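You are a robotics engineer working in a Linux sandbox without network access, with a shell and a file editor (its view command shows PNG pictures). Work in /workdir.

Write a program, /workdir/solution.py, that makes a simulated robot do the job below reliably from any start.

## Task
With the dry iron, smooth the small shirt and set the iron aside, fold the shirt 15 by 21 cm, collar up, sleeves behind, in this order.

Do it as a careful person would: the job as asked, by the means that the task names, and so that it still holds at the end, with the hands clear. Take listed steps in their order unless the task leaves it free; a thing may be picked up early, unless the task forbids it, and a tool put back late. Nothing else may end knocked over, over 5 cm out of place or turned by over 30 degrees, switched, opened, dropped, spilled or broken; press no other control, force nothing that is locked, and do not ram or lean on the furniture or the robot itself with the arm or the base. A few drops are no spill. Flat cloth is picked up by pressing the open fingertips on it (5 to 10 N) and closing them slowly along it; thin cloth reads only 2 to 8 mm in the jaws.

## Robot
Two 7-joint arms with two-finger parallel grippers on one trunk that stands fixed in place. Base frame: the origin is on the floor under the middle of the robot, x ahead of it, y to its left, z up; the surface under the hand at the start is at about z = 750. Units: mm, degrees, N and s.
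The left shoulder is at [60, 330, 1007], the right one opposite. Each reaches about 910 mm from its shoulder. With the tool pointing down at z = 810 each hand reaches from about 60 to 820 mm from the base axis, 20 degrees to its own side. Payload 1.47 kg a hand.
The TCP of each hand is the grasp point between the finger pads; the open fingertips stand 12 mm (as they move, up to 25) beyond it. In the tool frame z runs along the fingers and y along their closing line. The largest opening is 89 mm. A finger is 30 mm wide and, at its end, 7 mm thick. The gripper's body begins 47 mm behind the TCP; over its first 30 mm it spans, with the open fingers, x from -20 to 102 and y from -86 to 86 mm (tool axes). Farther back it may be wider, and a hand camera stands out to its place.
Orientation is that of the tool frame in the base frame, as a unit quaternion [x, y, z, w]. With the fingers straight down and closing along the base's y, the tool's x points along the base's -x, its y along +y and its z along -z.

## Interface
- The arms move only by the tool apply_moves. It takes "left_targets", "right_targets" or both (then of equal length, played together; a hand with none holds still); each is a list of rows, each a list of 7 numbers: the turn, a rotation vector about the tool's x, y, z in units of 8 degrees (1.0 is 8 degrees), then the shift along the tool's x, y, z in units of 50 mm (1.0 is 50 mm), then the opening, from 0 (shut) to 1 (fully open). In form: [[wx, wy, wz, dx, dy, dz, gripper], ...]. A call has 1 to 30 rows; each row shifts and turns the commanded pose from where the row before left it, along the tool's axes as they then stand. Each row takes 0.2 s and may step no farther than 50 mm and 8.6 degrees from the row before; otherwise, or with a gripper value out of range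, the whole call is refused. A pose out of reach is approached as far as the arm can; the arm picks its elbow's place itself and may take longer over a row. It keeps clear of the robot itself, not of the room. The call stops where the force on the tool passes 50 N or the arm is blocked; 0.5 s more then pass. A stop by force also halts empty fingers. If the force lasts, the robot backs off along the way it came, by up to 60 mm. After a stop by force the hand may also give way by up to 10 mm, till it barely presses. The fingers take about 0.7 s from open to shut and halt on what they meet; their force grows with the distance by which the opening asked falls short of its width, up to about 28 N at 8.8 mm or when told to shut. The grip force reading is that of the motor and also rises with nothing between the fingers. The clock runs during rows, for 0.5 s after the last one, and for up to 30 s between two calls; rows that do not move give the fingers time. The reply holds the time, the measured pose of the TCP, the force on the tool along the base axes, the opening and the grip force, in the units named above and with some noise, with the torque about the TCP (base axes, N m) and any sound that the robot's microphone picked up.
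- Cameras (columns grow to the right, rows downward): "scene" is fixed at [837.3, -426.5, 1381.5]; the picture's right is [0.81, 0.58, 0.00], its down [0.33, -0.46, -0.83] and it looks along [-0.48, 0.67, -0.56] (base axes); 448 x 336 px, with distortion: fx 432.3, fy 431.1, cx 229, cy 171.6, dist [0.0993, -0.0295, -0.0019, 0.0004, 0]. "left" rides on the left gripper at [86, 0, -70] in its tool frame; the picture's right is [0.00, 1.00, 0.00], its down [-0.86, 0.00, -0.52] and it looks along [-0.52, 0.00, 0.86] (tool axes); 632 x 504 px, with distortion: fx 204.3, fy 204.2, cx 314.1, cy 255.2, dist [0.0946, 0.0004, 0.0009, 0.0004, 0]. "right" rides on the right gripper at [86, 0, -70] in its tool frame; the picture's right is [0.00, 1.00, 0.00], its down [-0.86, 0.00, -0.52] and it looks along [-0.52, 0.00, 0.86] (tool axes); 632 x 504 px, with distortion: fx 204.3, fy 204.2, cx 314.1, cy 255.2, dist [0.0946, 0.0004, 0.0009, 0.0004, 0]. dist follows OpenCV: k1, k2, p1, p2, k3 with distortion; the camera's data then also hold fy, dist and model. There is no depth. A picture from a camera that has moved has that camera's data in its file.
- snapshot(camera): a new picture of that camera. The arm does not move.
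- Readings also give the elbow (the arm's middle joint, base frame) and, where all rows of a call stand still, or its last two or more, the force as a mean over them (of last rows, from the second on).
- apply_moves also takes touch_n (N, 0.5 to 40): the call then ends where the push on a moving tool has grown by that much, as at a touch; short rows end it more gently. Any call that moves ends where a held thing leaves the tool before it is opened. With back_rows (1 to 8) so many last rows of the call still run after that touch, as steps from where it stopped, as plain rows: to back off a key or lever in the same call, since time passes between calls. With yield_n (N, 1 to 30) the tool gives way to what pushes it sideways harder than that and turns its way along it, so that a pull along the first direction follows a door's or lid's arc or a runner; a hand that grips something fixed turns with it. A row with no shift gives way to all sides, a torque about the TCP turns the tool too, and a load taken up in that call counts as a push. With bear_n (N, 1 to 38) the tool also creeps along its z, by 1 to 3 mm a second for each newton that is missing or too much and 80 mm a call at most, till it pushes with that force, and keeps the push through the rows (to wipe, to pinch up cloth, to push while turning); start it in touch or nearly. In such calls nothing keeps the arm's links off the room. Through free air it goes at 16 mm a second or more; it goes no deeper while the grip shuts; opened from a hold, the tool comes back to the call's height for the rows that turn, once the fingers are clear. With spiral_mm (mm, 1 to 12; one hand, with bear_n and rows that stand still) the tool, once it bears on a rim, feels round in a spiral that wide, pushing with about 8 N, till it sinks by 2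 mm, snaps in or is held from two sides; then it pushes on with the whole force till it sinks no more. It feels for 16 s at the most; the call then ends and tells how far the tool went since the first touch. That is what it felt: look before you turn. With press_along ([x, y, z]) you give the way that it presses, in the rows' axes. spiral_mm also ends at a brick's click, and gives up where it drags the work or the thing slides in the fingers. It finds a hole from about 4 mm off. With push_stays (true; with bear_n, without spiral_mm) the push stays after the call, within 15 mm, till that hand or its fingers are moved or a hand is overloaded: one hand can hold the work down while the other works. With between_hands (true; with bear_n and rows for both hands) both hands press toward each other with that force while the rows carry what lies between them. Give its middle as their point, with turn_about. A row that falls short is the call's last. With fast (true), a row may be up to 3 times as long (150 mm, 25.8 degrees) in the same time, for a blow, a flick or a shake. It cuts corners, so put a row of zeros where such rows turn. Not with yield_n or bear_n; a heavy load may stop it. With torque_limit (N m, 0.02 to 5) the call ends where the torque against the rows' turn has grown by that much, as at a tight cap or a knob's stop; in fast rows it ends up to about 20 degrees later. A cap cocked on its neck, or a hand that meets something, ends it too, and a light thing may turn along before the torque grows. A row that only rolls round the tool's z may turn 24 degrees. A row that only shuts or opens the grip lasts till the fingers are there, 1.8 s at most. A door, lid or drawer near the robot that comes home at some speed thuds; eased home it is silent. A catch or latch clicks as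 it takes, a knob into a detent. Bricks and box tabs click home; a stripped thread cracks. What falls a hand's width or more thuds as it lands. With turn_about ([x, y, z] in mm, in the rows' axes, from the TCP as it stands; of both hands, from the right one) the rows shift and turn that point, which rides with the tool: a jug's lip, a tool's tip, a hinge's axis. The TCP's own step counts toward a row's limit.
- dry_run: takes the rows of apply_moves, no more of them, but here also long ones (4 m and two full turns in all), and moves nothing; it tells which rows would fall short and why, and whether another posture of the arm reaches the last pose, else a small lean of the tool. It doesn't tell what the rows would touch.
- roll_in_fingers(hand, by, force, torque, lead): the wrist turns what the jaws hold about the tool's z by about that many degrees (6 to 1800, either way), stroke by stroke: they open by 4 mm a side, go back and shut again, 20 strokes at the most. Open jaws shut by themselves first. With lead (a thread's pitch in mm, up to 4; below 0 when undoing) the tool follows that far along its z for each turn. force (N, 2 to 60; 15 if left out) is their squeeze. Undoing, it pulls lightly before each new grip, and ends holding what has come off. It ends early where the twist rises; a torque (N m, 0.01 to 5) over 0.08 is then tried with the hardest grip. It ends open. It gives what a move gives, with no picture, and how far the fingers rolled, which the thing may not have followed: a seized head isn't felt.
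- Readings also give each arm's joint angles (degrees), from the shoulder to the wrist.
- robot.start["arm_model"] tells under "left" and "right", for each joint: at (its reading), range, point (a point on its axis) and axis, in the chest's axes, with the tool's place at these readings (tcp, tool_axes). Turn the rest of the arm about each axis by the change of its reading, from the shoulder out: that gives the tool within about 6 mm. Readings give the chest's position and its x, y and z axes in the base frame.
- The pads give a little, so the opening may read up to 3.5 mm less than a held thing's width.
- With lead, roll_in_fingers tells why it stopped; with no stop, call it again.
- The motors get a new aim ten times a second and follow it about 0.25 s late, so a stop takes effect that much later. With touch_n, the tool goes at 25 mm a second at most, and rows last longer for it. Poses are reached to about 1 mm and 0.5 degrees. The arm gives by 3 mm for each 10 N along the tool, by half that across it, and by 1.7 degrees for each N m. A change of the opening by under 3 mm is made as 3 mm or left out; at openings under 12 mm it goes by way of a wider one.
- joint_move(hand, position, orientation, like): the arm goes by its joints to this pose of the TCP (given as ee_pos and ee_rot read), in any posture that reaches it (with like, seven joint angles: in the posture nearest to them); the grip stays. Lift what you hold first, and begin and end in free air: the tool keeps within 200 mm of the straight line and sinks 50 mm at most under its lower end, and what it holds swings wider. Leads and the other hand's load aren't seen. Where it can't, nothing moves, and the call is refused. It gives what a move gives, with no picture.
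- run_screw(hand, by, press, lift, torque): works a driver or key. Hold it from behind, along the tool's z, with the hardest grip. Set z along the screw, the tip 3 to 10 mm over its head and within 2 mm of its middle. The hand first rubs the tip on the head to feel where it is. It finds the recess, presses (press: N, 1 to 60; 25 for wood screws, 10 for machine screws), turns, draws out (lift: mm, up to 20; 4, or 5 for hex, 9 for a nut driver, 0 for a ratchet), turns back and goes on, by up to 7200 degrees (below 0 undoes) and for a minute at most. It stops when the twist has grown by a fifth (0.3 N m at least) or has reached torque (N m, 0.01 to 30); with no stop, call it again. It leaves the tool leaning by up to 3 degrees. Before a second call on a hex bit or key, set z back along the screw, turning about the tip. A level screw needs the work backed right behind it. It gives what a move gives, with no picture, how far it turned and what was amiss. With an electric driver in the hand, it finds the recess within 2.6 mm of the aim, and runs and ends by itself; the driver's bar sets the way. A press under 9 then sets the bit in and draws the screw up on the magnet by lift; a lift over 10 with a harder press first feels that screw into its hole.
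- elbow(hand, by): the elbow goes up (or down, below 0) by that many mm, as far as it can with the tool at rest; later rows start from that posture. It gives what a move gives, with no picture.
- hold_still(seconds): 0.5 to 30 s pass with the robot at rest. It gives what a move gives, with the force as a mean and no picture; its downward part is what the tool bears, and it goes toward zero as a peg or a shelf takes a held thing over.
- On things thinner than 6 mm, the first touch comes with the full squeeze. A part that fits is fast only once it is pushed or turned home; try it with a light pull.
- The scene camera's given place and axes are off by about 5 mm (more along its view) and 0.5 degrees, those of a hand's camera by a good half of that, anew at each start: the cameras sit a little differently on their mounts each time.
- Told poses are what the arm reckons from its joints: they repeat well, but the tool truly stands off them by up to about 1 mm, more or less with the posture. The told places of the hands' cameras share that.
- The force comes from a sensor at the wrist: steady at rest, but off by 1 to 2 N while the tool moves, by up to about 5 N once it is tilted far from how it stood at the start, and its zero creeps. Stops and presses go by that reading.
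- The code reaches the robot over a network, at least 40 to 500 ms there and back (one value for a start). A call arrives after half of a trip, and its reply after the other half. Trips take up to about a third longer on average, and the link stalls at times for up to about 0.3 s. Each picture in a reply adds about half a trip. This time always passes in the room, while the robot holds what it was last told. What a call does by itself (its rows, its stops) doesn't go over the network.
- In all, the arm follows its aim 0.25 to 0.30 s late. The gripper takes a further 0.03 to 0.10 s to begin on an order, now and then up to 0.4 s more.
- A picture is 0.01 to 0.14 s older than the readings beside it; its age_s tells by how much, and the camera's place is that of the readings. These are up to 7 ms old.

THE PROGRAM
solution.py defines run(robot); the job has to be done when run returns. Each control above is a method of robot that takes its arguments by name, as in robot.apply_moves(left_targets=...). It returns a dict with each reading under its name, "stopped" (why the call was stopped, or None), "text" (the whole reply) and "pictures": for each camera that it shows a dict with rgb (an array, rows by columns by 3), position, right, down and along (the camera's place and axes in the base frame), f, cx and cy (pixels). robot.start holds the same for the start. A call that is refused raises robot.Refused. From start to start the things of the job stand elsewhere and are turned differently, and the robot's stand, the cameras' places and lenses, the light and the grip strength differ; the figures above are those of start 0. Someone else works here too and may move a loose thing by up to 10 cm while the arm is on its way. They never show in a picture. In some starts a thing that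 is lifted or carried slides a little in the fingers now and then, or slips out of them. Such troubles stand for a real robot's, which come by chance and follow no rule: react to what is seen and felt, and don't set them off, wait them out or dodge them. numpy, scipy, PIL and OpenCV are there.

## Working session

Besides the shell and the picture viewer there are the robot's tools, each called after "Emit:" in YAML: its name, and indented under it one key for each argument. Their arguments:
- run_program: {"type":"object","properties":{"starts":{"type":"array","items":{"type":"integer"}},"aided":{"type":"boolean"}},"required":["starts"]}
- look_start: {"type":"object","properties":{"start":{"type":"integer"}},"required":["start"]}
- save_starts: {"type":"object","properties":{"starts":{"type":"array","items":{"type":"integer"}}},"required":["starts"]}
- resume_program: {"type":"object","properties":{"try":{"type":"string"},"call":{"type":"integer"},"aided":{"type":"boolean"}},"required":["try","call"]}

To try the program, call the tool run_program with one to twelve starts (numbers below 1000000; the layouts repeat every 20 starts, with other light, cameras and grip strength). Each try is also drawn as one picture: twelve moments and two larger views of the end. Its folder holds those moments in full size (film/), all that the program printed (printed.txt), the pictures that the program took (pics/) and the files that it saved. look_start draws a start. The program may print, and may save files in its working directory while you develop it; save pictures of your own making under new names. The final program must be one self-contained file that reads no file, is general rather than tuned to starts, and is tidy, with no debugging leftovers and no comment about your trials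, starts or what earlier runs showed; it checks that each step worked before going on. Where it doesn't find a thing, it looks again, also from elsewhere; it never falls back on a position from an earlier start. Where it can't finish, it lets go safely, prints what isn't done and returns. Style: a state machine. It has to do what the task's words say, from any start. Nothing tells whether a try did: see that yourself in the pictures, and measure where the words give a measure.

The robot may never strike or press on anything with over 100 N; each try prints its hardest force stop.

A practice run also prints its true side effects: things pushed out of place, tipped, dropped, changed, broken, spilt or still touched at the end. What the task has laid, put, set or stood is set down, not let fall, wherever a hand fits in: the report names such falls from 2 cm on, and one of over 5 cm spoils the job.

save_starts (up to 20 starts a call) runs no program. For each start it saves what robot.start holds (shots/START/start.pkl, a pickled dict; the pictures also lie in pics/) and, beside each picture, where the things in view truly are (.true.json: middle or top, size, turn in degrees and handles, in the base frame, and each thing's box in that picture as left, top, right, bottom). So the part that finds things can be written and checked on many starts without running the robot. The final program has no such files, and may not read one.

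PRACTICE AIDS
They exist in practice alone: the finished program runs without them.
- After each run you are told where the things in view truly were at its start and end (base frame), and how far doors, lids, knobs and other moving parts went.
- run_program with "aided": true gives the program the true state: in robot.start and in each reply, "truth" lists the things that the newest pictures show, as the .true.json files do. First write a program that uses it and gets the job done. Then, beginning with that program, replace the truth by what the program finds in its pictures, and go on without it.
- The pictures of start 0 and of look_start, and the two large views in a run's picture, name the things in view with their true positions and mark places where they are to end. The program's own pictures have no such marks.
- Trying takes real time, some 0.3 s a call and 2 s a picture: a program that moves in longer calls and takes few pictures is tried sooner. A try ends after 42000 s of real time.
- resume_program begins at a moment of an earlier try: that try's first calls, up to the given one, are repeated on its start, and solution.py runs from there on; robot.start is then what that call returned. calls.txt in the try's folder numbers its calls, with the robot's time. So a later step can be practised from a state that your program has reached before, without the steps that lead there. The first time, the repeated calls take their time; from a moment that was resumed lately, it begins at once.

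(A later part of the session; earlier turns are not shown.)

```bash
cd /workdir && cat src/a_head.py && cat src/b_vision.py
```

```text
"""Iron a small shirt, set the iron back on its rest, and fold the shirt to 15 by 21 cm.

Lengths are in mm and angles in degrees. A place on the table is a complex number, x + iy in
the base frame. The job is a state machine (class Job); it finds things with the hand cameras.
"""
import contextlib
import itertools
from collections import Counter, namedtuple

import cv2
import numpy as np
from scipy import ndimage
from scipy.spatial.transform import Rotation

TABLE_Z = 750
PACKET_WIDTH, PACKET_LENGTH = 150, 210


class Trouble(Exception):
    """A step did not go as planned."""


# ---------------------------------------------------------------- geometry

def way(angle):
    """The unit step along a heading."""
    return np.exp(1j * np.radians(angle))


def wrap(angle):
    return (angle + 180) % 360 - 180


def xyz(place, z):
    place = np.asarray(place)
    return np.stack(np.broadcast_arrays(place.real, place.imag, z), -1).astype(float)


def mirrored(half):
    """A closed outline from its half on one side of the real axis."""
    half = np.array(half)
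    return np.r_[half, half[::-1].conj()]


def spaced(line, step):
    """Points along a broken line, at most `step` apart."""
    pieces = [np.linspace(a, b, int(np.ceil(abs(b - a) / step)), endpoint=False)
              for a, b in zip(line[:-1], line[1:])]
    return np.concatenate(pieces + [line[-1:]])


class Frame(namedtuple("Frame", "origin heading")):
    """How a thing lies on the table. Its own coordinates are u + iv, with u along the heading."""

    def at(self, own):
        return self.origin + np.asarray(own) * way(self.heading)

    def own(self, place):
        return (place - self.origin) / way(self.heading)

    def shifted(self, by):
        return Frame(self.origin + by, self.heading)

    def is_near(self, other, distance, angle):
        return (abs(self.origin - other.origin) < distance
                and abs(wrap(self.heading - other.heading)) < angle)


class Grid:
    """Square cells on the table, around a frame's origin. Rows run along u, columns along v."""

    def __init__(self, frame, half_u, half_v, cell):
        self.frame, self.cell = frame, cell
        self.u = np.arange(-(half_u // cell), half_u // cell + 1) * cell
        self.v = np.arange(-(half_v // cell), half_v // cell + 1) * cell
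        self.own = self.u[:, None] + 1j * self.v
        self.places = frame.at(self.own)

    def index(self, places):
        """Fractional rows and columns of these places."""
        own = (self.frame.own(places) - self.own[0, 0]) / self.cell
        return own.real, own.imag

    def filled(self, outline):
        rows, columns = self.index(outline)
        mask = np.zeros(self.own.shape, np.uint8)
        cv2.fillPoly(mask, [np.round(np.c_[columns, rows] * 16).astype(np.int32)], 1, shift=4)
        return mask > 0

    def distance_to(self, mask):
        return ndimage.distance_transform_edt(~mask) * self.cell

    def without_thin(self, mask, width):
        """The mask without its parts that are narrower than `width`."""
        size = int(width // self.cell) | 1
        disc = cv2.getStructuringElement(cv2.MORPH_ELLIPSE, (size, size))
        return cv2.morphologyEx(mask.astype(np.uint8), cv2.MORPH_OPEN, disc) > 0


# ---------------------------------------------------------------- the things' shapes

# The shirt lies face down; u runs from its middle to the collar.
SHIRT = mirrored([-215, -215 + 46j, -211 + 80j, -204 + 103j, -192 + 131j, -175 + 154j, 34 + 156j,
                  16 + 194j, 59 + 224j, 173 + 132j, 200 + 60j, 206])
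SHIRT_RADIUS = 233
COLLAR = mirrored([178, 186 + 68j, 210 + 68j])

# The iron, from the point of its handle over which it balances; u runs to the nose.
SOLE = mirrored([-80 + 44j, -30 + 52j, 20 + 50j, 70 + 36j, 110 + 17j, 138])
IRON_BODY = mirrored([-90 + 48j, -30 + 58j, 20 + 56j, 70 + 42j, 110 + 23j, 144])
DIAL_U, DIAL_RADIUS = 83, 15
DIAL_HEIGHT, GRIP_HEIGHT = 115, 97
CORD_OUTLET = -50 - 87j

# The iron's rest, from where the iron's balance point belongs.
REST = mirrored([-90 + 68j, 146 + 68j])
REST_RAILS = [mirrored([-68 + 4j, 124 + 4j]) + 1j * v for v in (-37.5, -12.5, 12.5, 37.5)]
REST_TOP = TABLE_Z + 9


# ---------------------------------------------------------------- seeing

# What the gripper hides in its own camera (column, row).
BEHIND_OPEN_GRIPPER = [(0, 455), (85, 375), (140, 360), (195, 278), (232, 278), (246, 325),
                       (215, 420), (415, 420), (384, 325), (398, 278), (435, 278), (490, 360),
                       (545, 375), (632, 455), (632, 504), (0, 504)]
BEHIND_SHUT_GRIPPER = [(0, 500), (110, 430), (175, 405), (215, 372), (258, 345), (280, 292),
                       (295, 262), (335, 262), (350, 292), (372, 345), (415, 372), (455, 405),
                       (520, 430), (632, 500), (632, 504), (0, 504)]
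BEHIND_HELD_IRON = [(0, 490), (120, 385), (215, 330), (225, 235), (140, 245), (140, 195),
                    (225, 165), (235, 105), (315, 80), (395, 105), (410, 200), (410, 330),
                    (510, 385), (632, 490), (632, 504), (0, 504)]
RED = 0.1


# The open finger's outline in the tool frame, edge by edge: start, end and the way out of it.
FINGER_EDGES = [((15, 54.5, -24), (15, 51, 9), (0, 1, 0)), ((15, 50, 11), (15, 46, 11), (1, 0, 1)),
                ((12, 44.4, 12), (-13, 44.4, 12), (0, -1, 0)),
                ((-15, 44.4, 10), (-15, 44.4, -24), (0, -1, 0))]


def project(picture, points):
    """The rows and columns at which points of the base frame appear."""
    rays = points - picture["position"]
    depth = np.maximum(rays @ picture["along"], 1)
    x, y = rays @ picture["right"] / depth, rays @ picture["down"] / depth
    k1, k2, p1, p2, k3 = picture["dist"]
    r2 = x * x + y * y
    radial = 1 + r2 * (k1 + r2 * (k2 + r2 * k3))
    return [picture["cy"] + picture["fy"] * (y * radial + p1 * (r2 + 2 * y * y) + 2 * p2 * x * y),
            picture["cx"] + picture["f"] * (x * radial + 2 * p1 * x * y + p2 * (r2 + 2 * x * x))]


class Mount:
    """How far a hand camera sits from its told place, judged by where it sees the open fingers."""

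    def __init__(self):
        steps = np.arange(-10, 11.)
        self.offsets = np.stack(np.meshgrid(steps, steps, steps, indexing="ij"), -1)
        self.evidence = np.zeros(self.offsets.shape[:3])
        self.offset = np.zeros(3)

    def learn(self, picture, position, rotation):
        light = np.log(picture["rgb"][..., 0] + 10.0)
        for start, end, out in FINGER_EDGES:
            for side in ([1, 1, 1], [1, -1, 1]):
                edge = np.linspace(start, end, 6) * side - self.offsets[..., None, :]
                outside, inside = (ndimage.map_coordinates(light, project(
                    picture, position + (edge + by) @ rotation.as_matrix().T), order=1)
                    for by in (np.multiply(out, side), -np.multiply(out, side)))
                self.evidence += np.clip(outside - inside, -0.2, 0.6).mean(-1)
        self.offset = self.offsets[self.evidence >= 0.97 * self.evidence.max()].mean(axis=0)


class View:
    """One picture. The table is red; cloth and metal are not, in light or in shadow."""

    def __init__(self, picture, hidden, correction):
        self.picture = dict(picture, position=picture["position"] + correction)
        rgb = cv2.GaussianBlur(picture["rgb"].astype(np.float32), (0, 0), 0.7)
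        r, g, b = rgb.transpose(2, 0, 1)
        covered = cv2.fillPoly(np.zeros(r.shape, np.uint8), [np.array(hidden)], 1) > 0
        self.redness = (r - g) / (r + g + 10)
        white = ~covered & (b >= np.percentile(b[~covered], 95))
        self.redness -= np.clip(np.median(self.redness[white]), -0.06, 0.06)
        self.light = np.log(r + 10)
        self.redness[covered] = self.light[covered] = np.nan

    def sample(self, layer, places, z):
        """The layer's values where these points appear; NaN where they are not in view."""
        pixels = project(self.picture, xyz(places, z))
        return ndimage.map_coordinates(layer, pixels, order=1, cval=np.nan)

    def slide(self, place, z, to_z):
        """Where the line of sight through a point passes another height."""
        x, y, height = self.picture["position"]
        foot = complex(x, y)
        return foot + (place - foot) * (height - to_z) / (height - z)


def redness(views, places, z):
    """Glare on the table moves with the camera, so the reddest view counts."""
    return np.fmax.reduce([view.sample(view.redness, places, z) for view in views])


def paleness(views, places, z):
    """1 on cloth or metal, -1 on the bare table, 0 where nothing is seen."""
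    return np.nan_to_num(np.clip((RED - redness(views, places, z)) / 0.04, -1, 1))


def best_match(grid, values, pattern, headings, radius):
    """The frame in which `pattern(grid, frame)` agrees best with the values on the grid."""
    patch = Grid(Frame(0, grid.frame.heading), radius, radius, grid.cell)
    best = (-np.inf, None)
    for heading in headings:
        kernel = pattern(patch, Frame(0, heading)).astype(np.float32)
        score = cv2.filter2D(values.astype(np.float32), -1, kernel / abs(kernel).sum(),
                             borderType=cv2.BORDER_CONSTANT)
        if score.max() > best[0]:
            best = (score.max(), Frame(grid.places.flat[score.argmax()], heading))
    return best


def rimmed(grid, inside, width):
    """+1 in a band inside a shape's edge, -1 in a band outside it."""
    return (1.0 * (inside & (grid.distance_to(~inside) <= width))
            - (~inside & (grid.distance_to(inside) <= width)))


def whole(own):
    return np.ones(np.shape(own), bool)


def fit_shirt(views, shirt, part=whole):
    """Fit the shirt's outline, or a part of it, to the edges near it.

    Returns the frame and the share of the points in view that have an edge within 12 mm.
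    """
    line = spaced(SHIRT, 8)
    points, steps = (line[1:] + line[:-1]) / 2, np.diff(line)
    chosen = part(points) & ((points.real < COLLAR[0].real) | (abs(points.imag) > 80))
    points, outward = points[chosen], (1j * steps / abs(steps))[chosen]
    offsets = np.arange(-24, 25)
    for tolerance in (12, 6, 4):
        across = shirt.at(points[:, None] + outward[:, None] * offsets)
        pale = paleness(views, across, TABLE_Z + 3)
        drop = ndimage.correlate1d(pale, np.r_[np.ones(6), 0, -np.ones(6)] / 12, mode="nearest")
        error = offsets[np.argmax(drop - 0.01 * abs(offsets), axis=1)]
        found, in_view = drop.max(axis=1) > 0.6, pale[:, 18:31].all(axis=1)
        if found.sum() < 0.3 * len(points):
            return shirt, 0
        slopes = np.c_[outward.real, outward.imag, (1j * points * outward.conj()).real]
        step = np.zeros(3)
        for _ in range(8):
            weight = found / np.hypot(1, (error - slopes @ step) / tolerance) ** 2
            step = np.linalg.lstsq(slopes * weight[:, None], error * weight, rcond=None)[0]
        shirt = Frame(shirt.at(complex(*step[:2])), wrap(shirt.heading + np.degrees(step[2])))
    return shirt, np.mean((found & (abs(error - slopes @ step) < 12))[in_view])


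def find_shirt(views, near, part=whole):
    """The shirt, by that part of it which is still to lie open; or None."""
    def pattern(patch, frame):
        return rimmed(patch, patch.filled(frame.at(SHIRT)), 30) * part(frame.own(patch.places))

    grid = Grid(Frame(near, 0), 480, 480, 6)
    _, shirt = best_match(grid, paleness(views, grid.places, TABLE_Z + 3), pattern,
                          range(-180, 180, 6), SHIRT_RADIUS + 36)
    shirt, share = fit_shirt(views, shirt, part)
    return shirt if share > 0.65 else None


def find_table_edge(views, near):
    """The x of the table's edge on the robot's side."""
    grid = Grid(Frame(near, 0), 450, 330, 3)
    red = redness(views, grid.places, TABLE_Z)
    share = (red > RED + 0.08).sum(axis=1) / np.maximum(np.isfinite(red).sum(axis=1), 1)
    beyond = np.flatnonzero((share < 0.1) & (grid.u < -100))
    return near.real + grid.u[beyond.max() + 1 if len(beyond) else 0]


def find_other_things(views, grid, shirt, table_edge):
    """The cells of the table on which something other than the shirt lies or stands."""
    pale = (paleness(views, grid.places, TABLE_Z + 3) > 0) & (grid.places.real > table_edge)
    return grid.without_thin(pale & (grid.distance_to(grid.filled(shirt.at(SHIRT))) > 8), 22)


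Outline = namedtuple("Outline", "frame length width")


class Cloth:
    """The piece of cloth that covers most of the table around a frame's origin."""

    def __init__(self, views, near, table_edge):
        self.grid = grid = Grid(near, 340, 340, 2)
        pale = (paleness(views, grid.places, TABLE_Z + 6) > 0) & (grid.places.real > table_edge + 3)
        pieces, _ = ndimage.label(grid.without_thin(pale, 22))
        counts = np.bincount(pieces[abs(grid.own) < 200], minlength=2)
        self.mask = pieces == counts[1:].argmax() + 1
        self.places = grid.places[self.mask]
        if len(self.places) * grid.cell ** 2 < PACKET_WIDTH * PACKET_LENGTH / 2:
            raise Trouble("the shirt is not in sight")

    def has_moved(self, views):
        """Whether bare table shows where the cloth was."""
        bare = redness(views, self.grid.places, TABLE_Z + 6) > RED + 0.09
        return self.grid.without_thin(bare & (self.grid.distance_to(~self.mask) > 6), 16).any()

    def outline(self):
        """The smallest rectangle round the cloth, with its length about along the grid's u."""
        boxes = []
        for heading in self.grid.frame.heading + np.arange(-20, 20.1, 0.5):
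            own = self.places / way(heading)
            low, high = (complex(end(own.real), end(own.imag)) for end in (np.min, np.max))
            boxes.append(Outline(Frame((low + high) / 2 * way(heading), heading),
                                 (high - low).real, (high - low).imag))
        return min(boxes, key=lambda box: box.length * box.width)


Iron = namedtuple("Iron", "frame sole_z")


def iron_marks():
    """Points on the iron's black parts and points just beside them: (own place, height) each."""
    def row(a, b, height, count):
        return [(place, height) for place in np.linspace(a, b, count)]

    sleeve = np.array([-53 - 37j, -45 - 70j])
    dark = (row(*sleeve, 73, 8) + row(-46 - 66j, -45 - 69j, 73, 6)
            + row(-83 - 2j, -83 + 2j, 81, 3))
    beside = (row(*(sleeve + 13), 73, 8)[4:] + row(*(sleeve - 13), 73, 8)[4:]
              + row(-44 - 76j, -43 - 79j, 73, 6) + row(-93 - 4j, -93 + 4j, 81, 3))
    for side in (1j, -1j):
        dark += (row(-57 + 10 * side, 58 + 10 * side, 104, 8)
                 + row(-73 + 10 * side, -71 + 32 * side, 31, 4)
                 + row(-67 + 34 * side, 23 + 27 * side, 41, 6))
        beside += (row(-91 + 14 * side, -89 + 40 * side, 31, 4)
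                   + row(-67 + 53 * side, 33 + 53 * side, 21, 6)
                   + row(53 + 25 * side, 83 + 25 * side, 104, 3))
    return [(np.array([p for p, _ in marks]), np.array([h for _, h in marks]))
            for marks in (dark, beside)]


def find_rings(view, grid, z):
    """The places that look most like the bright rim of the iron's dial."""
    light = view.sample(view.light, grid.places, z).astype(np.float32)

    def moved(by):
        shift = np.float32([[1, 0, -by.imag / grid.cell], [0, 1, -by.real / grid.cell]])
        return cv2.warpAffine(light, shift, light.shape[::-1], borderValue=np.nan)

    score = np.zeros_like(light)
    for spoke in way(np.arange(0, 360, 15)):
        flanks = np.maximum(moved(spoke * (DIAL_RADIUS - 4.5)), moved(spoke * (DIAL_RADIUS + 4.5)))
        score += np.nan_to_num(np.clip(moved(spoke * DIAL_RADIUS) - flanks, -0.1, 0.3)) / 24
    peaks = (score == ndimage.maximum_filter(score, 15)) & (score > 0.06)
    return grid.places[peaks][np.argsort(-score[peaks])[:5]]


def find_iron(view, near, radius):
    """The iron standing on its sole, or None: a dial, with the black body on one side of it."""
    ring_z = TABLE_Z + 5 + DIAL_HEIGHT
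    headings = np.arange(-180, 180)[:, None, None]
    soles = TABLE_Z + np.arange(-2, 15.)[None, :, None]
    best, iron = 0.3, None
    for ring in find_rings(view, Grid(Frame(near, 0), radius, radius, 1), ring_z):
        frames = Frame(view.slide(ring, ring_z, soles + DIAL_HEIGHT) - DIAL_U * way(headings),
                       headings)
        marks = [(frames.at(own), soles + height) for own, height in iron_marks()]
        level = np.nanpercentile(view.sample(view.light, *marks[0]), 3)
        unlike_black = np.maximum((view.light - level - 0.2) / 0.7, (view.redness - 0.12) / 0.15)
        dark, beside = (np.nan_to_num(view.sample(np.clip(unlike_black, 0, 1), *mark), nan=0.5)
                        for mark in marks)
        score = ndimage.gaussian_filter(beside.mean(-1) - dark.mean(-1), 1.2,
                                        mode=("wrap", "nearest"))
        if score.max() > best:
            best = score.max()
            i, j = np.unravel_index(score.argmax(), score.shape)
            iron = Iron(Frame(frames.origin[i, j, 0], headings[i, 0, 0]), soles[0, j, 0])
    return iron


def find_rest(view, near, iron=None):
    """The rest within about 13 cm of where it was, or None. An iron hides the part under it."""
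    def pattern(patch, frame):
        plate = patch.filled(frame.at(REST))
        rails = np.any([patch.filled(frame.at(rail)) for rail in REST_RAILS], axis=0)
        return 1.0 * plate - 2.5 * rails - (~plate & (patch.distance_to(plate) < 16))

    grid = Grid(near, 290, 220, 2)
    pale = paleness([view], grid.places, REST_TOP - 3)
    if iron:
        pale[grid.filled(iron.at(IRON_BODY))] = 0
    score, rest = best_match(grid, pale, pattern, near.heading + np.arange(-30, 31, 3), 180)
    return rest if score > 0.2 else None
```

```bash
cd /workdir && cat src/c_arms.py
```

```text
# ---------------------------------------------------------------- moving

HANDS = ("left", "right")
SHOULDERS = {"left": 60 + 330j, "right": 60 - 330j}
SHOULDER_Z, WRIST_REACH, WRIST_OFFSET, WRIST_TO_TCP = 1002, 642, 76, 237
WIDE_OPEN = 89
FINGERTIP = 24  # beyond the TCP, once the fingers are half shut
TRAVEL_Z = 950
ELBOW_DROP = 60


def fingers_down(yaw, tilt=0):
    """The camera is on the side of `yaw`, and `tilt` swings the fingertips toward that side."""
    return Rotation.from_euler("ZYX", [yaw, -tilt, 180], degrees=True)


def in_reach(hand, position, rotation):
    """The wrist's joint stands off the tool's axis, on the side of the shoulder."""
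    away = (position - xyz(SHOULDERS[hand], SHOULDER_Z)) @ rotation.as_matrix()
    across = np.hypot(away[..., 0], away[..., 1]) - WRIST_OFFSET
    return np.hypot(across, away[..., 2] - WRIST_TO_TCP) <= WRIST_REACH


def reachable(hand, pose):
    """This pose or, if it is too far, one that is nearer to the shoulder."""
    while not in_reach(hand, pose.position, pose.rotation):
        pose = pose._replace(position=pose.position + xyz(SHOULDERS[hand] - pose.place, 0) / 50)
    return pose


class Pose(namedtuple("Pose", "position rotation gap")):
    """Where the TCP is, how the tool is turned and how far the fingers are asked to open."""

    @classmethod
    def at(cls, place, z, yaw, tilt=0, gap=WIDE_OPEN):
        return cls(xyz(place, z), fingers_down(yaw, tilt), gap)

    @classmethod
    def of_tips(cls, place, height, rotation, gap):
        """The pose that has the fingertips at this height above the table."""
        return cls(xyz(place, TABLE_Z + height) - rotation.apply([0, 0, FINGERTIP]), rotation, gap)

    @property
    def place(self):
        return complex(*self.position[:2])

    @property
    def yaw(self):
        x, y, _ = self.rotation.apply([1, 0, 0])
        return np.degrees(np.arctan2(y, x))

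    def raised(self, by):
        return self._replace(position=self.position + [0, 0, by])

    def at_height(self, z):
        return self.raised(z - self.position[2])

    def with_gap(self, gap):
        return self._replace(gap=gap)

    def turn_to(self, other):
        return (self.rotation.inv() * other.rotation).as_rotvec(degrees=True)

    def toward(self, other, share):
        turn = Rotation.from_rotvec(self.turn_to(other) * share, degrees=True)
        return Pose(self.position + (other.position - self.position) * share,
                    self.rotation * turn, self.gap + (other.gap - self.gap) * share)

    def rows_to(self, other, speed):
        """How many rows of 0.2 s the straight way takes."""
        return int(1 + max(np.linalg.norm(other.position - self.position) / (0.2 * speed),
                           np.linalg.norm(self.turn_to(other)) / 7.5))

    def row_to(self, other):
        shift = self.rotation.inv().apply(other.position - self.position)
        return np.r_[self.turn_to(other) / 8, shift / 50,
                     np.clip(other.gap / WIDE_OPEN, 0, 1)].tolist()


class Arms:
    """The robot's controls in terms of poses. A move that fails raises Trouble."""

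    def __init__(self, robot):
        self.robot, self.reading = robot, robot.start
        self.asked_gaps = dict.fromkeys(HANDS, WIDE_OPEN)
        self.mounts = {hand: Mount() for hand in HANDS}

    def pose(self, hand):
        return Pose(np.array(self.reading[f"{hand}_ee_pos"]),
                    Rotation.from_quat(self.reading[f"{hand}_ee_rot"]), self.asked_gaps[hand])

    def gap(self, hand):
        return self.reading[f"{hand}_finger_gap"]

    def load(self, hand):
        return -self.reading[f"{hand}_force"][2]

    def follow(self, paths, speed=220, **options):
        """Take the hands together along their lists of poses. Tells whether a touch ended it."""
        hands = list(paths)
        steps = [[self.pose(hand) for hand in hands]]
        for goals in zip(*paths.values()):
            legs = list(zip(steps[-1], goals))
            count = max(start.rows_to(goal, speed) for start, goal in legs)
            steps += [[start.toward(goal, (i + 1) / count) for start, goal in legs]
                      for i in range(count)]
        for first in range(1, len(steps), 30):
            part = dict(zip(hands, zip(*steps[first:first + 30])))
            rows = {f"{hand}_targets": list(map(Pose.row_to, (self.pose(hand), *poses), poses))
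                    for hand, poses in part.items()}
            try:
                self.reading = self.robot.apply_moves(**rows, **options)
            except self.robot.Refused as refusal:
                raise Trouble(f"a move was refused: {refusal}") from refusal
            self.asked_gaps.update({hand: poses[-1].gap for hand, poses in part.items()})
            stopped = self.reading["stopped"]
            if stopped and "touch_n" in options and "as was asked" in stopped:
                return True
            if stopped:
                raise Trouble(f"a move was stopped: {stopped}")
            for hand, poses in part.items():
                if np.linalg.norm(self.pose(hand).position - poses[-1].position) > 18:
                    raise Trouble(f"the {hand} hand fell short of its goal")
        return False

    def go(self, hand, *poses, **options):
        return self.follow({hand: poses}, **options)

    def swing(self, hand, goal, elbow_out=0):
        """Go by the joints, high above the table, into a posture that is far from their limits."""
        goal, side = reachable(hand, goal), 1 if hand == "right" else -1
        bearing = np.angle(goal.place - SHOULDERS[hand], deg=True)
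        roll = (goal.yaw + 260) % 360 - 260 - bearing
        posture = [side * bearing - 20 - elbow_out, 35, 30 + elbow_out, 100, -25 - elbow_out / 2,
                   55, float(np.clip(12 - side * roll, -170, 170))]
        try:
            self.reading = self.robot.joint_move(hand=hand, position=goal.position.tolist(),
                                                 orientation=goal.rotation.as_quat().tolist(),
                                                 like=posture)
        except self.robot.Refused:
            self.go(hand, goal)
        if self.reading["stopped"]:
            raise Trouble(f"a move was stopped: {self.reading['stopped']}")

    def is_wound_up(self, hand):
        """Whether the upper arm has rolled over, toward the end of its range."""
        return abs(self.reading[f"{hand}_joint angles"][2]) > 110

    def spread_elbow(self, hand):
        """With the elbow well out, the hand can pass near the shoulder without winding the arm up."""
        with contextlib.suppress(self.robot.Refused):
            self.reading = self.robot.elbow(hand=hand, by=-ELBOW_DROP)

    def look(self, hand, hidden=BEHIND_OPEN_GRIPPER):
        picture = self.robot.snapshot(camera=hand)["pictures"][hand]
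        pose, mount = self.pose(hand), self.mounts[hand]
        if self.gap(hand) > WIDE_OPEN - 2:
            mount.learn(picture, pose.position, pose.rotation)
        return View(picture, hidden, pose.rotation.apply(mount.offset))


# ---------------------------------------------------------------- planning

IRONING_HEADING = 138  # keeps the cord behind the iron and the wrist clear of its limits
IRONING_Z = TABLE_Z + 2 + GRIP_HEIGHT
CARRY_Z = REST_TOP + 30 + GRIP_HEIGHT
IRONING_PUSH, IRONING_SPEED = 6, 65
BODY_MARGIN, SLEEVE_MARGIN = 36, 47  # nearer to an edge, the iron would drag the cloth along
IRONING_TILTS = (0, 10, 20, 30)
STROKE_SPACING, STROKE = 110, (0.5, 1, 0.5)
ARM_ROOM = 590  # from the left shoulder to the shirt's middle
NEAR, FAR = -1, 1
PINCH_GAP, PINCH_PUSH = 46, 7

# A pinch as (shift outward, gap): the inner finger stays, the outer one sweeps the edge up to it.
CLOSING = [(23, PINCH_GAP), (23, PINCH_GAP), (14, 39), (10, 32), (7, 25), (3, 18), (0, 11), (0, 0)]

# Where a side is pinched, and by how much that place is laid down short of its mirror image.
Pinch = namedtuple("Pinch", "u v slack")
SIDE_PINCHES = {"left": Pinch(-153, 122, 0), "right": Pinch(61, 184, 6)}
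FOLD_BULGE = 2.5
COLLAR_DEPTHS = (30, 38, 46)


def all_in_reach(hand, poses):
    return all(in_reach(hand, pose.position, pose.rotation) for pose in poses)


def corner_drop(tilt):
    """How far a tilted finger's corner stands below the middle of its end."""
    return 15 * abs(np.sin(np.radians(tilt)))


def working_place(views, shirt, table_edge):
    """A place near the robot where the shirt can turn freely and the left arm has room to iron."""
    grid = Grid(Frame(shirt.origin, 0), 420, 420, 4)
    taken = find_other_things(views, grid, shirt, table_edge) | (grid.places.real < table_edge - 12)
    lack = np.maximum(SHIRT_RADIUS + 18 - grid.distance_to(taken), 0)
    cramp = np.maximum(ARM_ROOM - abs(grid.places - SHOULDERS["left"]), 0)
    handy = complex(table_edge + SHIRT_RADIUS + 15, shirt.origin.imag)
    return Frame(grid.places.flat[np.argmin(10 * lack + 3 * cramp + abs(grid.places - handy))], -90)


def turning_paths(shirt, goal):
    """Two hands rest on the cloth, slide it to the goal and then turn it there."""
    turn = wrap(goal.heading - shirt.heading)
    stages = [(shirt.origin, -turn / 2)] * 2 + [
        (goal.origin, yaw) for yaw in np.linspace(-turn / 2, turn / 2, 2 + int(abs(turn) / 6))]
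    for angle in range(110, 141, 5):
        paths = {hand: [Pose.of_tips(centre + 128 * way(yaw + side * angle), 2.5,
                                     fingers_down(yaw), 36) for centre, yaw in stages]
                 for hand, side in zip(HANDS, (1, -1))}
        if all(all_in_reach(hand, path) for hand, path in paths.items()):
            return paths
    raise Trouble("the shirt is out of reach")


def holding(iron, z, tilt=0, gap=0):
    """The left hand at the iron's handle, with its camera over the heel."""
    return Pose.at(iron.origin, z, iron.heading - 180, tilt, gap)


def carrying_path(start, goal):
    """The iron is carried low; it turns early, so that its nose swings clear of the socket."""
    turn = (goal.heading + 90) % 360 - (start.heading + 90) % 360
    return [holding(Frame(start.origin + (goal.origin - start.origin) * share,
                          start.heading + turn * min(1, 1.2 * share)), CARRY_Z)
            for share in np.arange(1, 7) / 6]


def ironing_rim(views, shirt, table_edge):
    """Where the iron is set down, and the places round about at which its strokes end.

    The handle stays over the cloth, and the iron off the standing collar and other things.
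    """
    grid = Grid(shirt, 400, 400, 4)
    keep_off = grid.distance_to(grid.filled(shirt.at(COLLAR))
                                | find_other_things(views, grid, shirt, table_edge)) < 6
    body = Grid(Frame(0, shirt.heading), 150, 150, grid.cell).filled(
        Frame(0, IRONING_HEADING).at(IRON_BODY))
    free = ((cv2.dilate(keep_off.astype(np.uint8), body.astype(np.uint8)) == 0)
            & (grid.distance_to(~grid.filled(shirt.at(SHIRT)))
               > np.where(grid.own.real < 0, BODY_MARGIN, SLEEVE_MARGIN))
            & can_iron(grid.places, IRONING_TILTS[-1]))
    landing = grid.distance_to(~free) * in_reach("left", xyz(grid.places, CARRY_Z), fingers_down(0))
    if landing.max() < 20:
        raise Trouble("there is no room to iron the shirt")
    rims, _ = cv2.findContours(free.astype(np.uint8), cv2.RETR_EXTERNAL, cv2.CHAIN_APPROX_NONE)
    columns, rows = cv2.approxPolyDP(max(rims, key=len), 3, True)[:, 0].T
    corners = grid.places[rows, columns]
    return grid.places.flat[landing.argmax()], spaced(np.r_[corners, corners[0]], STROKE_SPACING)[1:]


def can_iron(places, tilt):
    return in_reach("left", xyz(places, IRONING_Z), fingers_down(IRONING_HEADING - 180, tilt))


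def ironing_rounds(middle, ends):
    """Strokes outward and back, which do not catch the cloth's edge: (tilt, path) for each round.

    The near ones are made with the hand upright; it tilts on the handle to reach the far ones.
    """
    near = can_iron(ends, 0)
    rounds = []
    for group in (ends[near], ends[~near]):
        if len(group):
            tilt = min(IRONING_TILTS, key=lambda tilt: (~can_iron(group, tilt)).sum())
            group = group[np.argsort(np.angle((group - middle) / (group.mean() - middle + 0.1)))]
            strokes = middle + np.outer(group - middle, STROKE)
            rounds.append((tilt, [*strokes.flat, middle]))
    return rounds


class SideFold:
    """One hand's part in folding a side of the shirt over the line |v| = `line`."""

    def __init__(self, hand, shirt, side, pinch, line):
        self.shirt, self.side, self.pinch, self.line = shirt, side, pinch, line
        for tilt in range(0, 21, 4):
            self.tilt = tilt if hand == "left" else -tilt
            if all_in_reach(hand, self.closing()):
                return
        raise Trouble(f"the shirt's edge is out of the {hand} hand's reach")

    def tips(self, v, height, gap):
        return Pose.of_tips(self.shirt.at(complex(self.pinch.u, self.side * v)),
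                            height + corner_drop(self.tilt),
                            fingers_down(self.shirt.heading, self.tilt), gap)

    def closing(self):
        return [self.tips(self.pinch.v + out, 2, gap) for out, gap in CLOSING]

    def pulling(self, drag):
        return [self.tips(self.pinch.v + drag, 10, 0)]

    def carrying(self, drag):
        radius = self.pinch.v - self.line
        return [self.tips(drag + self.line + radius * np.cos(np.pi * s) + self.pinch.slack * s,
                          5 + 0.85 * radius * np.sin(np.pi * s) + 10 * s, 0)
                for s in np.arange(1, 13) / 12]

    def leaving(self, drag):
        end = drag + 2 * self.line - self.pinch.v + self.pinch.slack
        return [self.tips(end - onward, 15 + up, 27)
                for onward, up in ((1, 0), (2, 1), (9, 10), (17, 30), (17, 60))]


class HalfFold:
    """One hand carries the collar over to the hem, so that the shirt's front comes on top."""

    LEAN = 45

    def __init__(self, strip, depth):
        """The strip is pinched `depth` from its end, just inside the collar's standing back."""
        hem = SHIRT[0].real
        self.shirt = Frame(strip.frame.at(-hem - strip.length / 2), strip.frame.heading)
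        self.pinch, self.landing = hem + strip.length - depth, hem + depth + 3
        for self.tilt, self.hand in itertools.product(range(0, 41, 5), HANDS):
            if all_in_reach(self.hand, self.closing() + self.carrying() + self.leaving()):
                return
        raise Trouble("the collar is out of reach")

    def tips(self, u, height, gap, share=0):
        lean = Rotation.from_rotvec(xyz(way(self.shirt.heading - 90), 0) * self.LEAN * share,
                                    degrees=True)
        return Pose.of_tips(self.shirt.at(u), height + corner_drop(self.tilt),
                            lean * fingers_down(self.shirt.heading + 90, self.tilt), gap)

    def closing(self):
        return [self.tips(self.pinch + out, 2, gap) for out, gap in CLOSING]

    def carrying(self):
        middle, radius = (self.pinch + self.landing) / 2, (self.pinch - self.landing) / 2
        return [self.tips(middle + radius * np.cos(np.pi * s),
                          5 + 0.88 * radius * np.sin(np.pi * s) + 22 * s, 0, s)
                for s in np.arange(1, 19) / 18]

    def leaving(self):
        return [self.tips(self.landing - onward, 27 + up, 36, 1)
                for onward, up in ((1, 0), (2, 1), (15, 8), (30, 25), (35, 55))]
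```

```bash
cd /workdir && cat src/d_job.py
```

```text
# ---------------------------------------------------------------- the job

CAMERA_DOWN = 31  # the tilt at which a hand camera looks straight down
PARKED = {"left": Pose.at(280 + 480j, 1000, 0), "right": Pose.at(320 - 500j, 1000, 0, 15)}
LOOKOUTS = {"left": (520 + 330j, 480 + 130j, 560 - 40j), "right": (410 - 70j, 430 - 280j, 430 + 120j)}
HOVER_Z = REST_TOP + GRIP_HEIGHT + 66
CLEAR_Z = 925
MOST_TRIES = 8
STEPS = ("smoothing the shirt", "setting the iron aside", "folding the sides in",
         "folding the shirt to size")


class Job:
    """Each state is a method that returns the next state. After Trouble it is tried again."""

    def __init__(self, robot):
        self.arms = Arms(robot)
        self.tries = Counter()
        self.done = set()
        self.shirt = self.cloth = self.views = self.table_edge = None
        self.iron = self.iron_home = self.ironing = self.ironed_at = None
        self.iron_state = self.smooth  # what the iron is taken up for
        self.iron_is_aside = True
        self.side = NEAR

    def run(self):
        state = self.locate_shirt
        while state:
            self.tries[state.__name__] += 1
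            if self.tries[state.__name__] > MOST_TRIES:
                print(f"Giving up at {state.__name__}.")
                state = self.give_up
            try:
                state = state()
            except Trouble as trouble:
                print(f"{state.__name__}: {trouble}")
                state = self.recover(state)
        for step in STEPS:
            if step not in self.done:
                print(f"Not done: {step}.")

    def recover(self, state):
        self.let_go()
        if state in (self.take_iron, self.smooth, self.locate_rest, self.put_iron):
            return self.take_iron
        if state in (self.fold_side, self.tuck_in):
            return self.inspect_side
        return {self.turn_shirt: self.align_shirt, self.fold_in_half: self.inspect_packet,
                self.give_up: None, self.withdraw: None}.get(state, state)

    # ---- states: laying the shirt ready

    def locate_shirt(self):
        self.park("left")
        for place in LOOKOUTS["right"]:
            self.arms.swing("right", Pose.at(place, 1050, 0, CAMERA_DOWN))
            views = [self.arms.look("right")]
            self.shirt = find_shirt(views, place + 140)
            if self.shirt:
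                self.table_edge = find_table_edge(views, self.shirt.origin)
                return self.align_shirt
        raise Trouble("the shirt was not found")

    def align_shirt(self):
        self.look_at_cloth(self.shirt)
        self.shirt = find_shirt(self.views, self.shirt.origin)
        if not self.shirt:
            return self.locate_shirt
        if self.ironed_at and self.shirt.is_near(self.ironed_at, 60, 20):
            self.done.update(STEPS[:2])
        self.ironed_at = None
        goal = working_place(self.views, self.shirt, self.table_edge)
        turns = self.tries["turn_shirt"]
        if not self.shirt.is_near(goal, 22 + 8 * turns, 5 + 2 * turns):
            return self.turn_shirt
        if STEPS[0] in self.done:
            return self.fold_side
        self.ironing = ironing_rim(self.views, self.shirt, self.table_edge)
        self.iron_state = self.smooth
        return self.locate_iron

    def turn_shirt(self):
        goal = working_place(self.views, self.shirt, self.table_edge)
        paths = turning_paths(self.shirt, goal)
        self.approach_cloth({hand: path[0] for hand, path in paths.items()})
        self.arms.follow(paths, speed=70, bear_n=3)
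        self.rise(HANDS)
        self.shirt = goal
        return self.align_shirt

    # ---- states: ironing

    def locate_iron(self):
        self.park("right")
        for place in LOOKOUTS["left"]:
            self.arms.swing("left", Pose.at(place, 1070, 0, CAMERA_DOWN))
            iron = find_iron(self.arms.look("left"), place + 180, 280)
            if iron:
                self.iron = iron.frame
                self.swing_to_iron()
                return self.take_iron
        raise Trouble("the iron was not found")

    def take_iron(self):
        if self.arms.is_wound_up("left"):
            self.swing_to_iron()
        iron = self.look_at_iron()
        if not iron:
            return self.locate_iron
        self.iron_home = self.iron_home or iron.frame
        grip = holding(iron.frame, np.clip(iron.sole_z, TABLE_Z, REST_TOP) + GRIP_HEIGHT)
        self.arms.go("left", grip.raised(30).with_gap(64), grip.with_gap(64), speed=110)
        self.iron_is_aside = False
        self.arms.go("left", grip)
        self.lift_iron()
        return self.iron_state

    def smooth(self):
        middle = Frame(self.ironing[0], IRONING_HEADING)
        self.carry_iron(middle)
        if self.cloth.has_moved([self.arms.look("left", BEHIND_HELD_IRON)]):
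            return self.locate_rest
        self.arms.spread_elbow("left")
        self.set_iron_down(middle, IRONING_Z)
        for tilt, path in ironing_rounds(*self.ironing):
            self.shift_grip(middle, tilt)
            strokes = [holding(Frame(place, IRONING_HEADING), IRONING_Z, tilt) for place in path]
            down = strokes[0].rotation.inv().apply([0, 0, -1]).tolist()
            self.arms.go("left", *strokes, speed=IRONING_SPEED, bear_n=IRONING_PUSH,
                         press_along=down)
        self.ironed_at, self.iron_state = self.shirt, self.locate_rest
        self.shift_grip(middle, 0)
        self.lift_iron()
        return self.locate_rest

    def locate_rest(self):
        """From beside it, where the iron in the hand does not hide it."""
        self.iron_state, home = self.locate_rest, self.iron_home
        for offset, heading in ((-92 - 255j, IRONING_HEADING), (-92 - 225j, 160)):
            self.carry_iron(Frame(home.origin + offset, heading))
            rest = find_rest(self.arms.look("left", BEHIND_HELD_IRON), home)
            if rest:
                self.iron_home = home if rest.is_near(home, 15, 10) else rest
                break
        return self.put_iron

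    def put_iron(self):
        self.iron_state = self.put_iron
        self.carry_iron(self.iron_home)
        self.set_iron_down(self.iron_home, REST_TOP + GRIP_HEIGHT)
        self.release_iron()
        iron = self.look_at_iron()
        if not (iron and iron.frame.is_near(self.iron_home, 20, 12)):
            raise Trouble("the iron does not stand on its rest")
        self.iron_is_aside = True
        self.arms.go("left", reachable("left", holding(self.iron, 1000, gap=WIDE_OPEN)))
        self.park("left")
        return self.align_shirt

    # ---- states: folding

    def fold_side(self):
        if self.side == NEAR:
            self.lay_over(SIDE_PINCHES, PACKET_WIDTH / 2 - FOLD_BULGE, self.drag())
        else:
            own = self.shirt.own(self.cloth.places)
            near_edge = np.percentile(own.imag[own.imag < 0], 1)
            line = np.clip(near_edge + PACKET_WIDTH, 66, 82) - FOLD_BULGE
            self.lay_over(SIDE_PINCHES, line)
        return self.inspect_side

    def inspect_side(self):
        self.look_at_cloth(self.shirt)
        self.shirt = (find_shirt(self.views, self.shirt.origin, lambda own: own.imag > 20)
                      or self.shirt)
        if fit_shirt(self.views, self.shirt, lambda own: own.imag * self.side > 100)[1] > 0.5:
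            return self.fold_side
        if self.overhang():
            return self.tuck_in
        if self.side == NEAR:
            self.side = FAR
            del self.tries["fold_side"], self.tries["inspect_side"], self.tries["tuck_in"]
            return self.fold_side
        self.done.add(STEPS[2])
        return self.fold_in_half

    def tuck_in(self):
        pinch = self.overhang()
        self.lay_over({"left" if pinch.u < -45 else "right": pinch}, PACKET_WIDTH / 2 - FOLD_BULGE)
        return self.inspect_side

    def fold_in_half(self):
        fold = HalfFold(self.cloth.outline(), COLLAR_DEPTHS[self.tries["fold_in_half"] % 3])
        hand, self.shirt = fold.hand, fold.shirt
        self.approach_cloth({hand: fold.closing()[0]})
        self.arms.go(hand, *fold.closing(), bear_n=PINCH_PUSH)
        self.check_cloth_held([hand])
        self.arms.go(hand, *fold.carrying())
        self.check_cloth_held([hand])
        self.arms.go(hand, *fold.leaving())
        self.rise([hand])
        return self.inspect_packet

    def inspect_packet(self):
        self.look_at_cloth(Frame(self.shirt.at(-PACKET_LENGTH / 2), self.shirt.heading), tilt=15)
        _, length, width = self.cloth.outline()
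        print(f"The shirt measures {width:.0f} by {length:.0f} mm.")
        if length > 1.8 * PACKET_LENGTH:
            return self.fold_in_half
        if abs(length - PACKET_LENGTH) < 25 and abs(width - PACKET_WIDTH) < 25:
            self.done.add(STEPS[3])
        return self.withdraw

    # ---- states: ending

    def withdraw(self):
        for hand in HANDS:
            self.park(hand)

    def give_up(self):
        """A hot iron is not to stay on the shirt or on the table."""
        if not self.iron_is_aside:
            self.let_go()
            self.iron_state = self.put_iron
            if self.take_iron() == self.put_iron:
                self.put_iron()
        return self.withdraw

    # ---- steps of both hands

    def park(self, hand):
        if np.linalg.norm(self.arms.pose(hand).position - PARKED[hand].position) > 20:
            self.arms.swing(hand, PARKED[hand])

    def rise(self, hands):
        poses = {hand: self.arms.pose(hand) for hand in hands}
        self.arms.follow({hand: [reachable(hand, pose.at_height(max(pose.position[2], z)))
                                 for z in (CLEAR_Z - 100, CLEAR_Z)]
                          for hand, pose in poses.items()})

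    def let_go(self):
        """Set down what the hands hold, open them and lift them clear."""
        for hand in HANDS:
            pose = self.arms.pose(hand)
            if pose.position[2] > TRAVEL_Z and pose.gap > 0:
                continue
            with contextlib.suppress(Trouble):
                if hand == "left" and not self.iron_is_aside:
                    if self.iron_hangs():
                        self.arms.go(hand, pose.at_height(IRONING_Z - 12), speed=25, touch_n=6)
                    self.release_iron()
                else:
                    self.arms.go(hand, pose.with_gap(max(pose.gap, 30)))
            with contextlib.suppress(Trouble):
                self.rise([hand])

    # ---- steps with the iron

    def swing_to_iron(self):
        self.arms.go("left", reachable("left", self.arms.pose("left").at_height(1000)))
        self.arms.swing("left", holding(self.iron, 1000), elbow_out=35)

    def look_at_iron(self):
        """From right over its handle; the hand follows it if it stands elsewhere."""
        for _ in range(3):
            expected = self.iron
            self.arms.go("left", reachable("left", holding(expected, HOVER_Z, gap=WIDE_OPEN)))
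            iron = find_iron(self.arms.look("left"), expected.at(DIAL_U), 150)
            if not iron:
                return None
            self.iron = iron.frame
            if iron.frame.is_near(expected, 15, 10):
                break
        return iron

    def held_iron(self):
        pose = self.arms.pose("left")
        return Frame(pose.place, wrap(pose.yaw + 180))

    def iron_hangs(self):
        return 23 < self.arms.gap("left") < 35 and self.arms.load("left") > 4.5

    def lift_iron(self):
        self.arms.go("left", self.arms.pose("left").at_height(CARRY_Z), speed=60)
        if not self.iron_hangs():
            raise Trouble("the iron did not come up with the hand")

    def carry_iron(self, goal):
        self.arms.go("left", *carrying_path(self.held_iron(), goal), speed=78)
        if not self.iron_hangs():
            raise Trouble("the iron has slipped out of the hand")

    def set_iron_down(self, frame, z):
        self.arms.go("left", holding(frame, z + 12), speed=60)
        if not self.arms.go("left", holding(frame, z - 12), speed=25, touch_n=6):
            raise Trouble("the iron did not touch down")

    def shift_grip(self, frame, tilt):
        """With the iron standing, loosen the fingers and take it anew at the proper height."""
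        grip = holding(frame, IRONING_Z, tilt)
        self.arms.go("left", self.arms.pose("left").with_gap(34))
        self.arms.go("left", grip.with_gap(34), grip)
        if not 23 < self.arms.gap("left") < 35:
            raise Trouble("the handle is not between the fingers")

    def release_iron(self):
        self.iron = self.held_iron()
        self.arms.go("left", self.arms.pose("left").with_gap(64))
        self.rise(["left"])

    # ---- steps with the cloth

    def look_at_cloth(self, near, tilt=CAMERA_DOWN):
        """From two sides, so that each picture makes up for the glare in the other."""
        self.views = []
        first = complex(max(near.origin.real - 130, 330), min(near.origin.imag + 140, 200))
        for place in (first, first - 310j):
            lookout = reachable("right", Pose.at(place, 985, 0, tilt, gap=0))
            self.arms.follow({"left": [PARKED["left"]], "right": [lookout]})
            self.views.append(self.arms.look("right", BEHIND_SHUT_GRIPPER))
        self.cloth = Cloth(self.views, near, self.table_edge)

    def approach_cloth(self, goals):
        """Bring the fingertips just over the cloth, after a last look that it is still there."""
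        for hand, aside in (("right", -45j), ("left", 45j)):
            if hand in goals:
                above = goals[hand]._replace(position=xyz(goals[hand].place + aside, TRAVEL_Z))
                self.arms.swing(hand, above)
            else:
                self.park(hand)
        self.arms.follow({hand: [goal.raised(90).with_gap(WIDE_OPEN)]
                          for hand, goal in goals.items()})
        if self.cloth.has_moved([self.arms.look(hand) for hand in goals]):
            raise Trouble("the shirt has been moved")
        self.lower(goals)

    def lower(self, goals):
        self.arms.follow({hand: [goal.raised(28)] for hand, goal in goals.items()}, speed=150)
        self.arms.follow({hand: [goal.raised(3)] for hand, goal in goals.items()}, speed=50)

    def empty_hands(self, hands):
        return [hand for hand in hands if self.arms.gap(hand) < 0.8]

    def check_cloth_held(self, hands):
        if self.empty_hands(hands):
            raise Trouble("the cloth is not between the fingers")

    def drag(self):
        """How far the shirt is pulled in: clear of the iron, in easy reach, but on the table."""
        x = self.shirt.origin.real
        wanted = x - min(self.iron_home.origin.real - 182, 470)
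        return float(np.clip(wanted, 0, max(0, x - self.table_edge - PACKET_WIDTH / 2 - 23)))

    def overhang(self):
        """The pinch for what juts out farthest on the side being folded, or None."""
        own = self.shirt.own(self.cloth.places)
        out = own.imag * self.side
        if out.max() < PACKET_WIDTH / 2 + 35:
            return None
        return Pinch(np.median(own.real[out > out.max() - 20]), out.max() - 34, 3)

    def lay_over(self, pinches, line, drag=0):
        """Pinch the shirt's edge, pull the whole shirt outward by `drag`, and fold the side in."""
        folds, empty = {}, list(pinches)
        for shift in (0, 8, -10):
            for hand in empty:
                pinch = pinches[hand]._replace(v=pinches[hand].v + shift)
                folds[hand] = SideFold(hand, self.shirt, self.side, pinch, line)
            starts = {hand: folds[hand].closing()[0] for hand in empty}
            if shift:
                self.arms.follow({hand: [self.arms.pose(hand).raised(25)] for hand in empty})
                self.lower(starts)
            else:
                self.approach_cloth(starts)
            self.arms.follow({hand: folds[hand].closing() for hand in empty}, bear_n=PINCH_PUSH)
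            empty = self.empty_hands(folds)
            if not empty:
                break
        self.check_cloth_held(folds)
        if drag:
            self.arms.follow({hand: fold.pulling(drag) for hand, fold in folds.items()}, speed=110)
            self.shirt = Frame(self.shirt.at(1j * self.side * drag), self.shirt.heading)
        self.arms.follow({hand: fold.carrying(drag) for hand, fold in folds.items()}, speed=160)
        self.arms.follow({hand: fold.leaving(drag) for hand, fold in folds.items()})
        self.rise(folds)


def run(robot):
    Job(robot).run()
```

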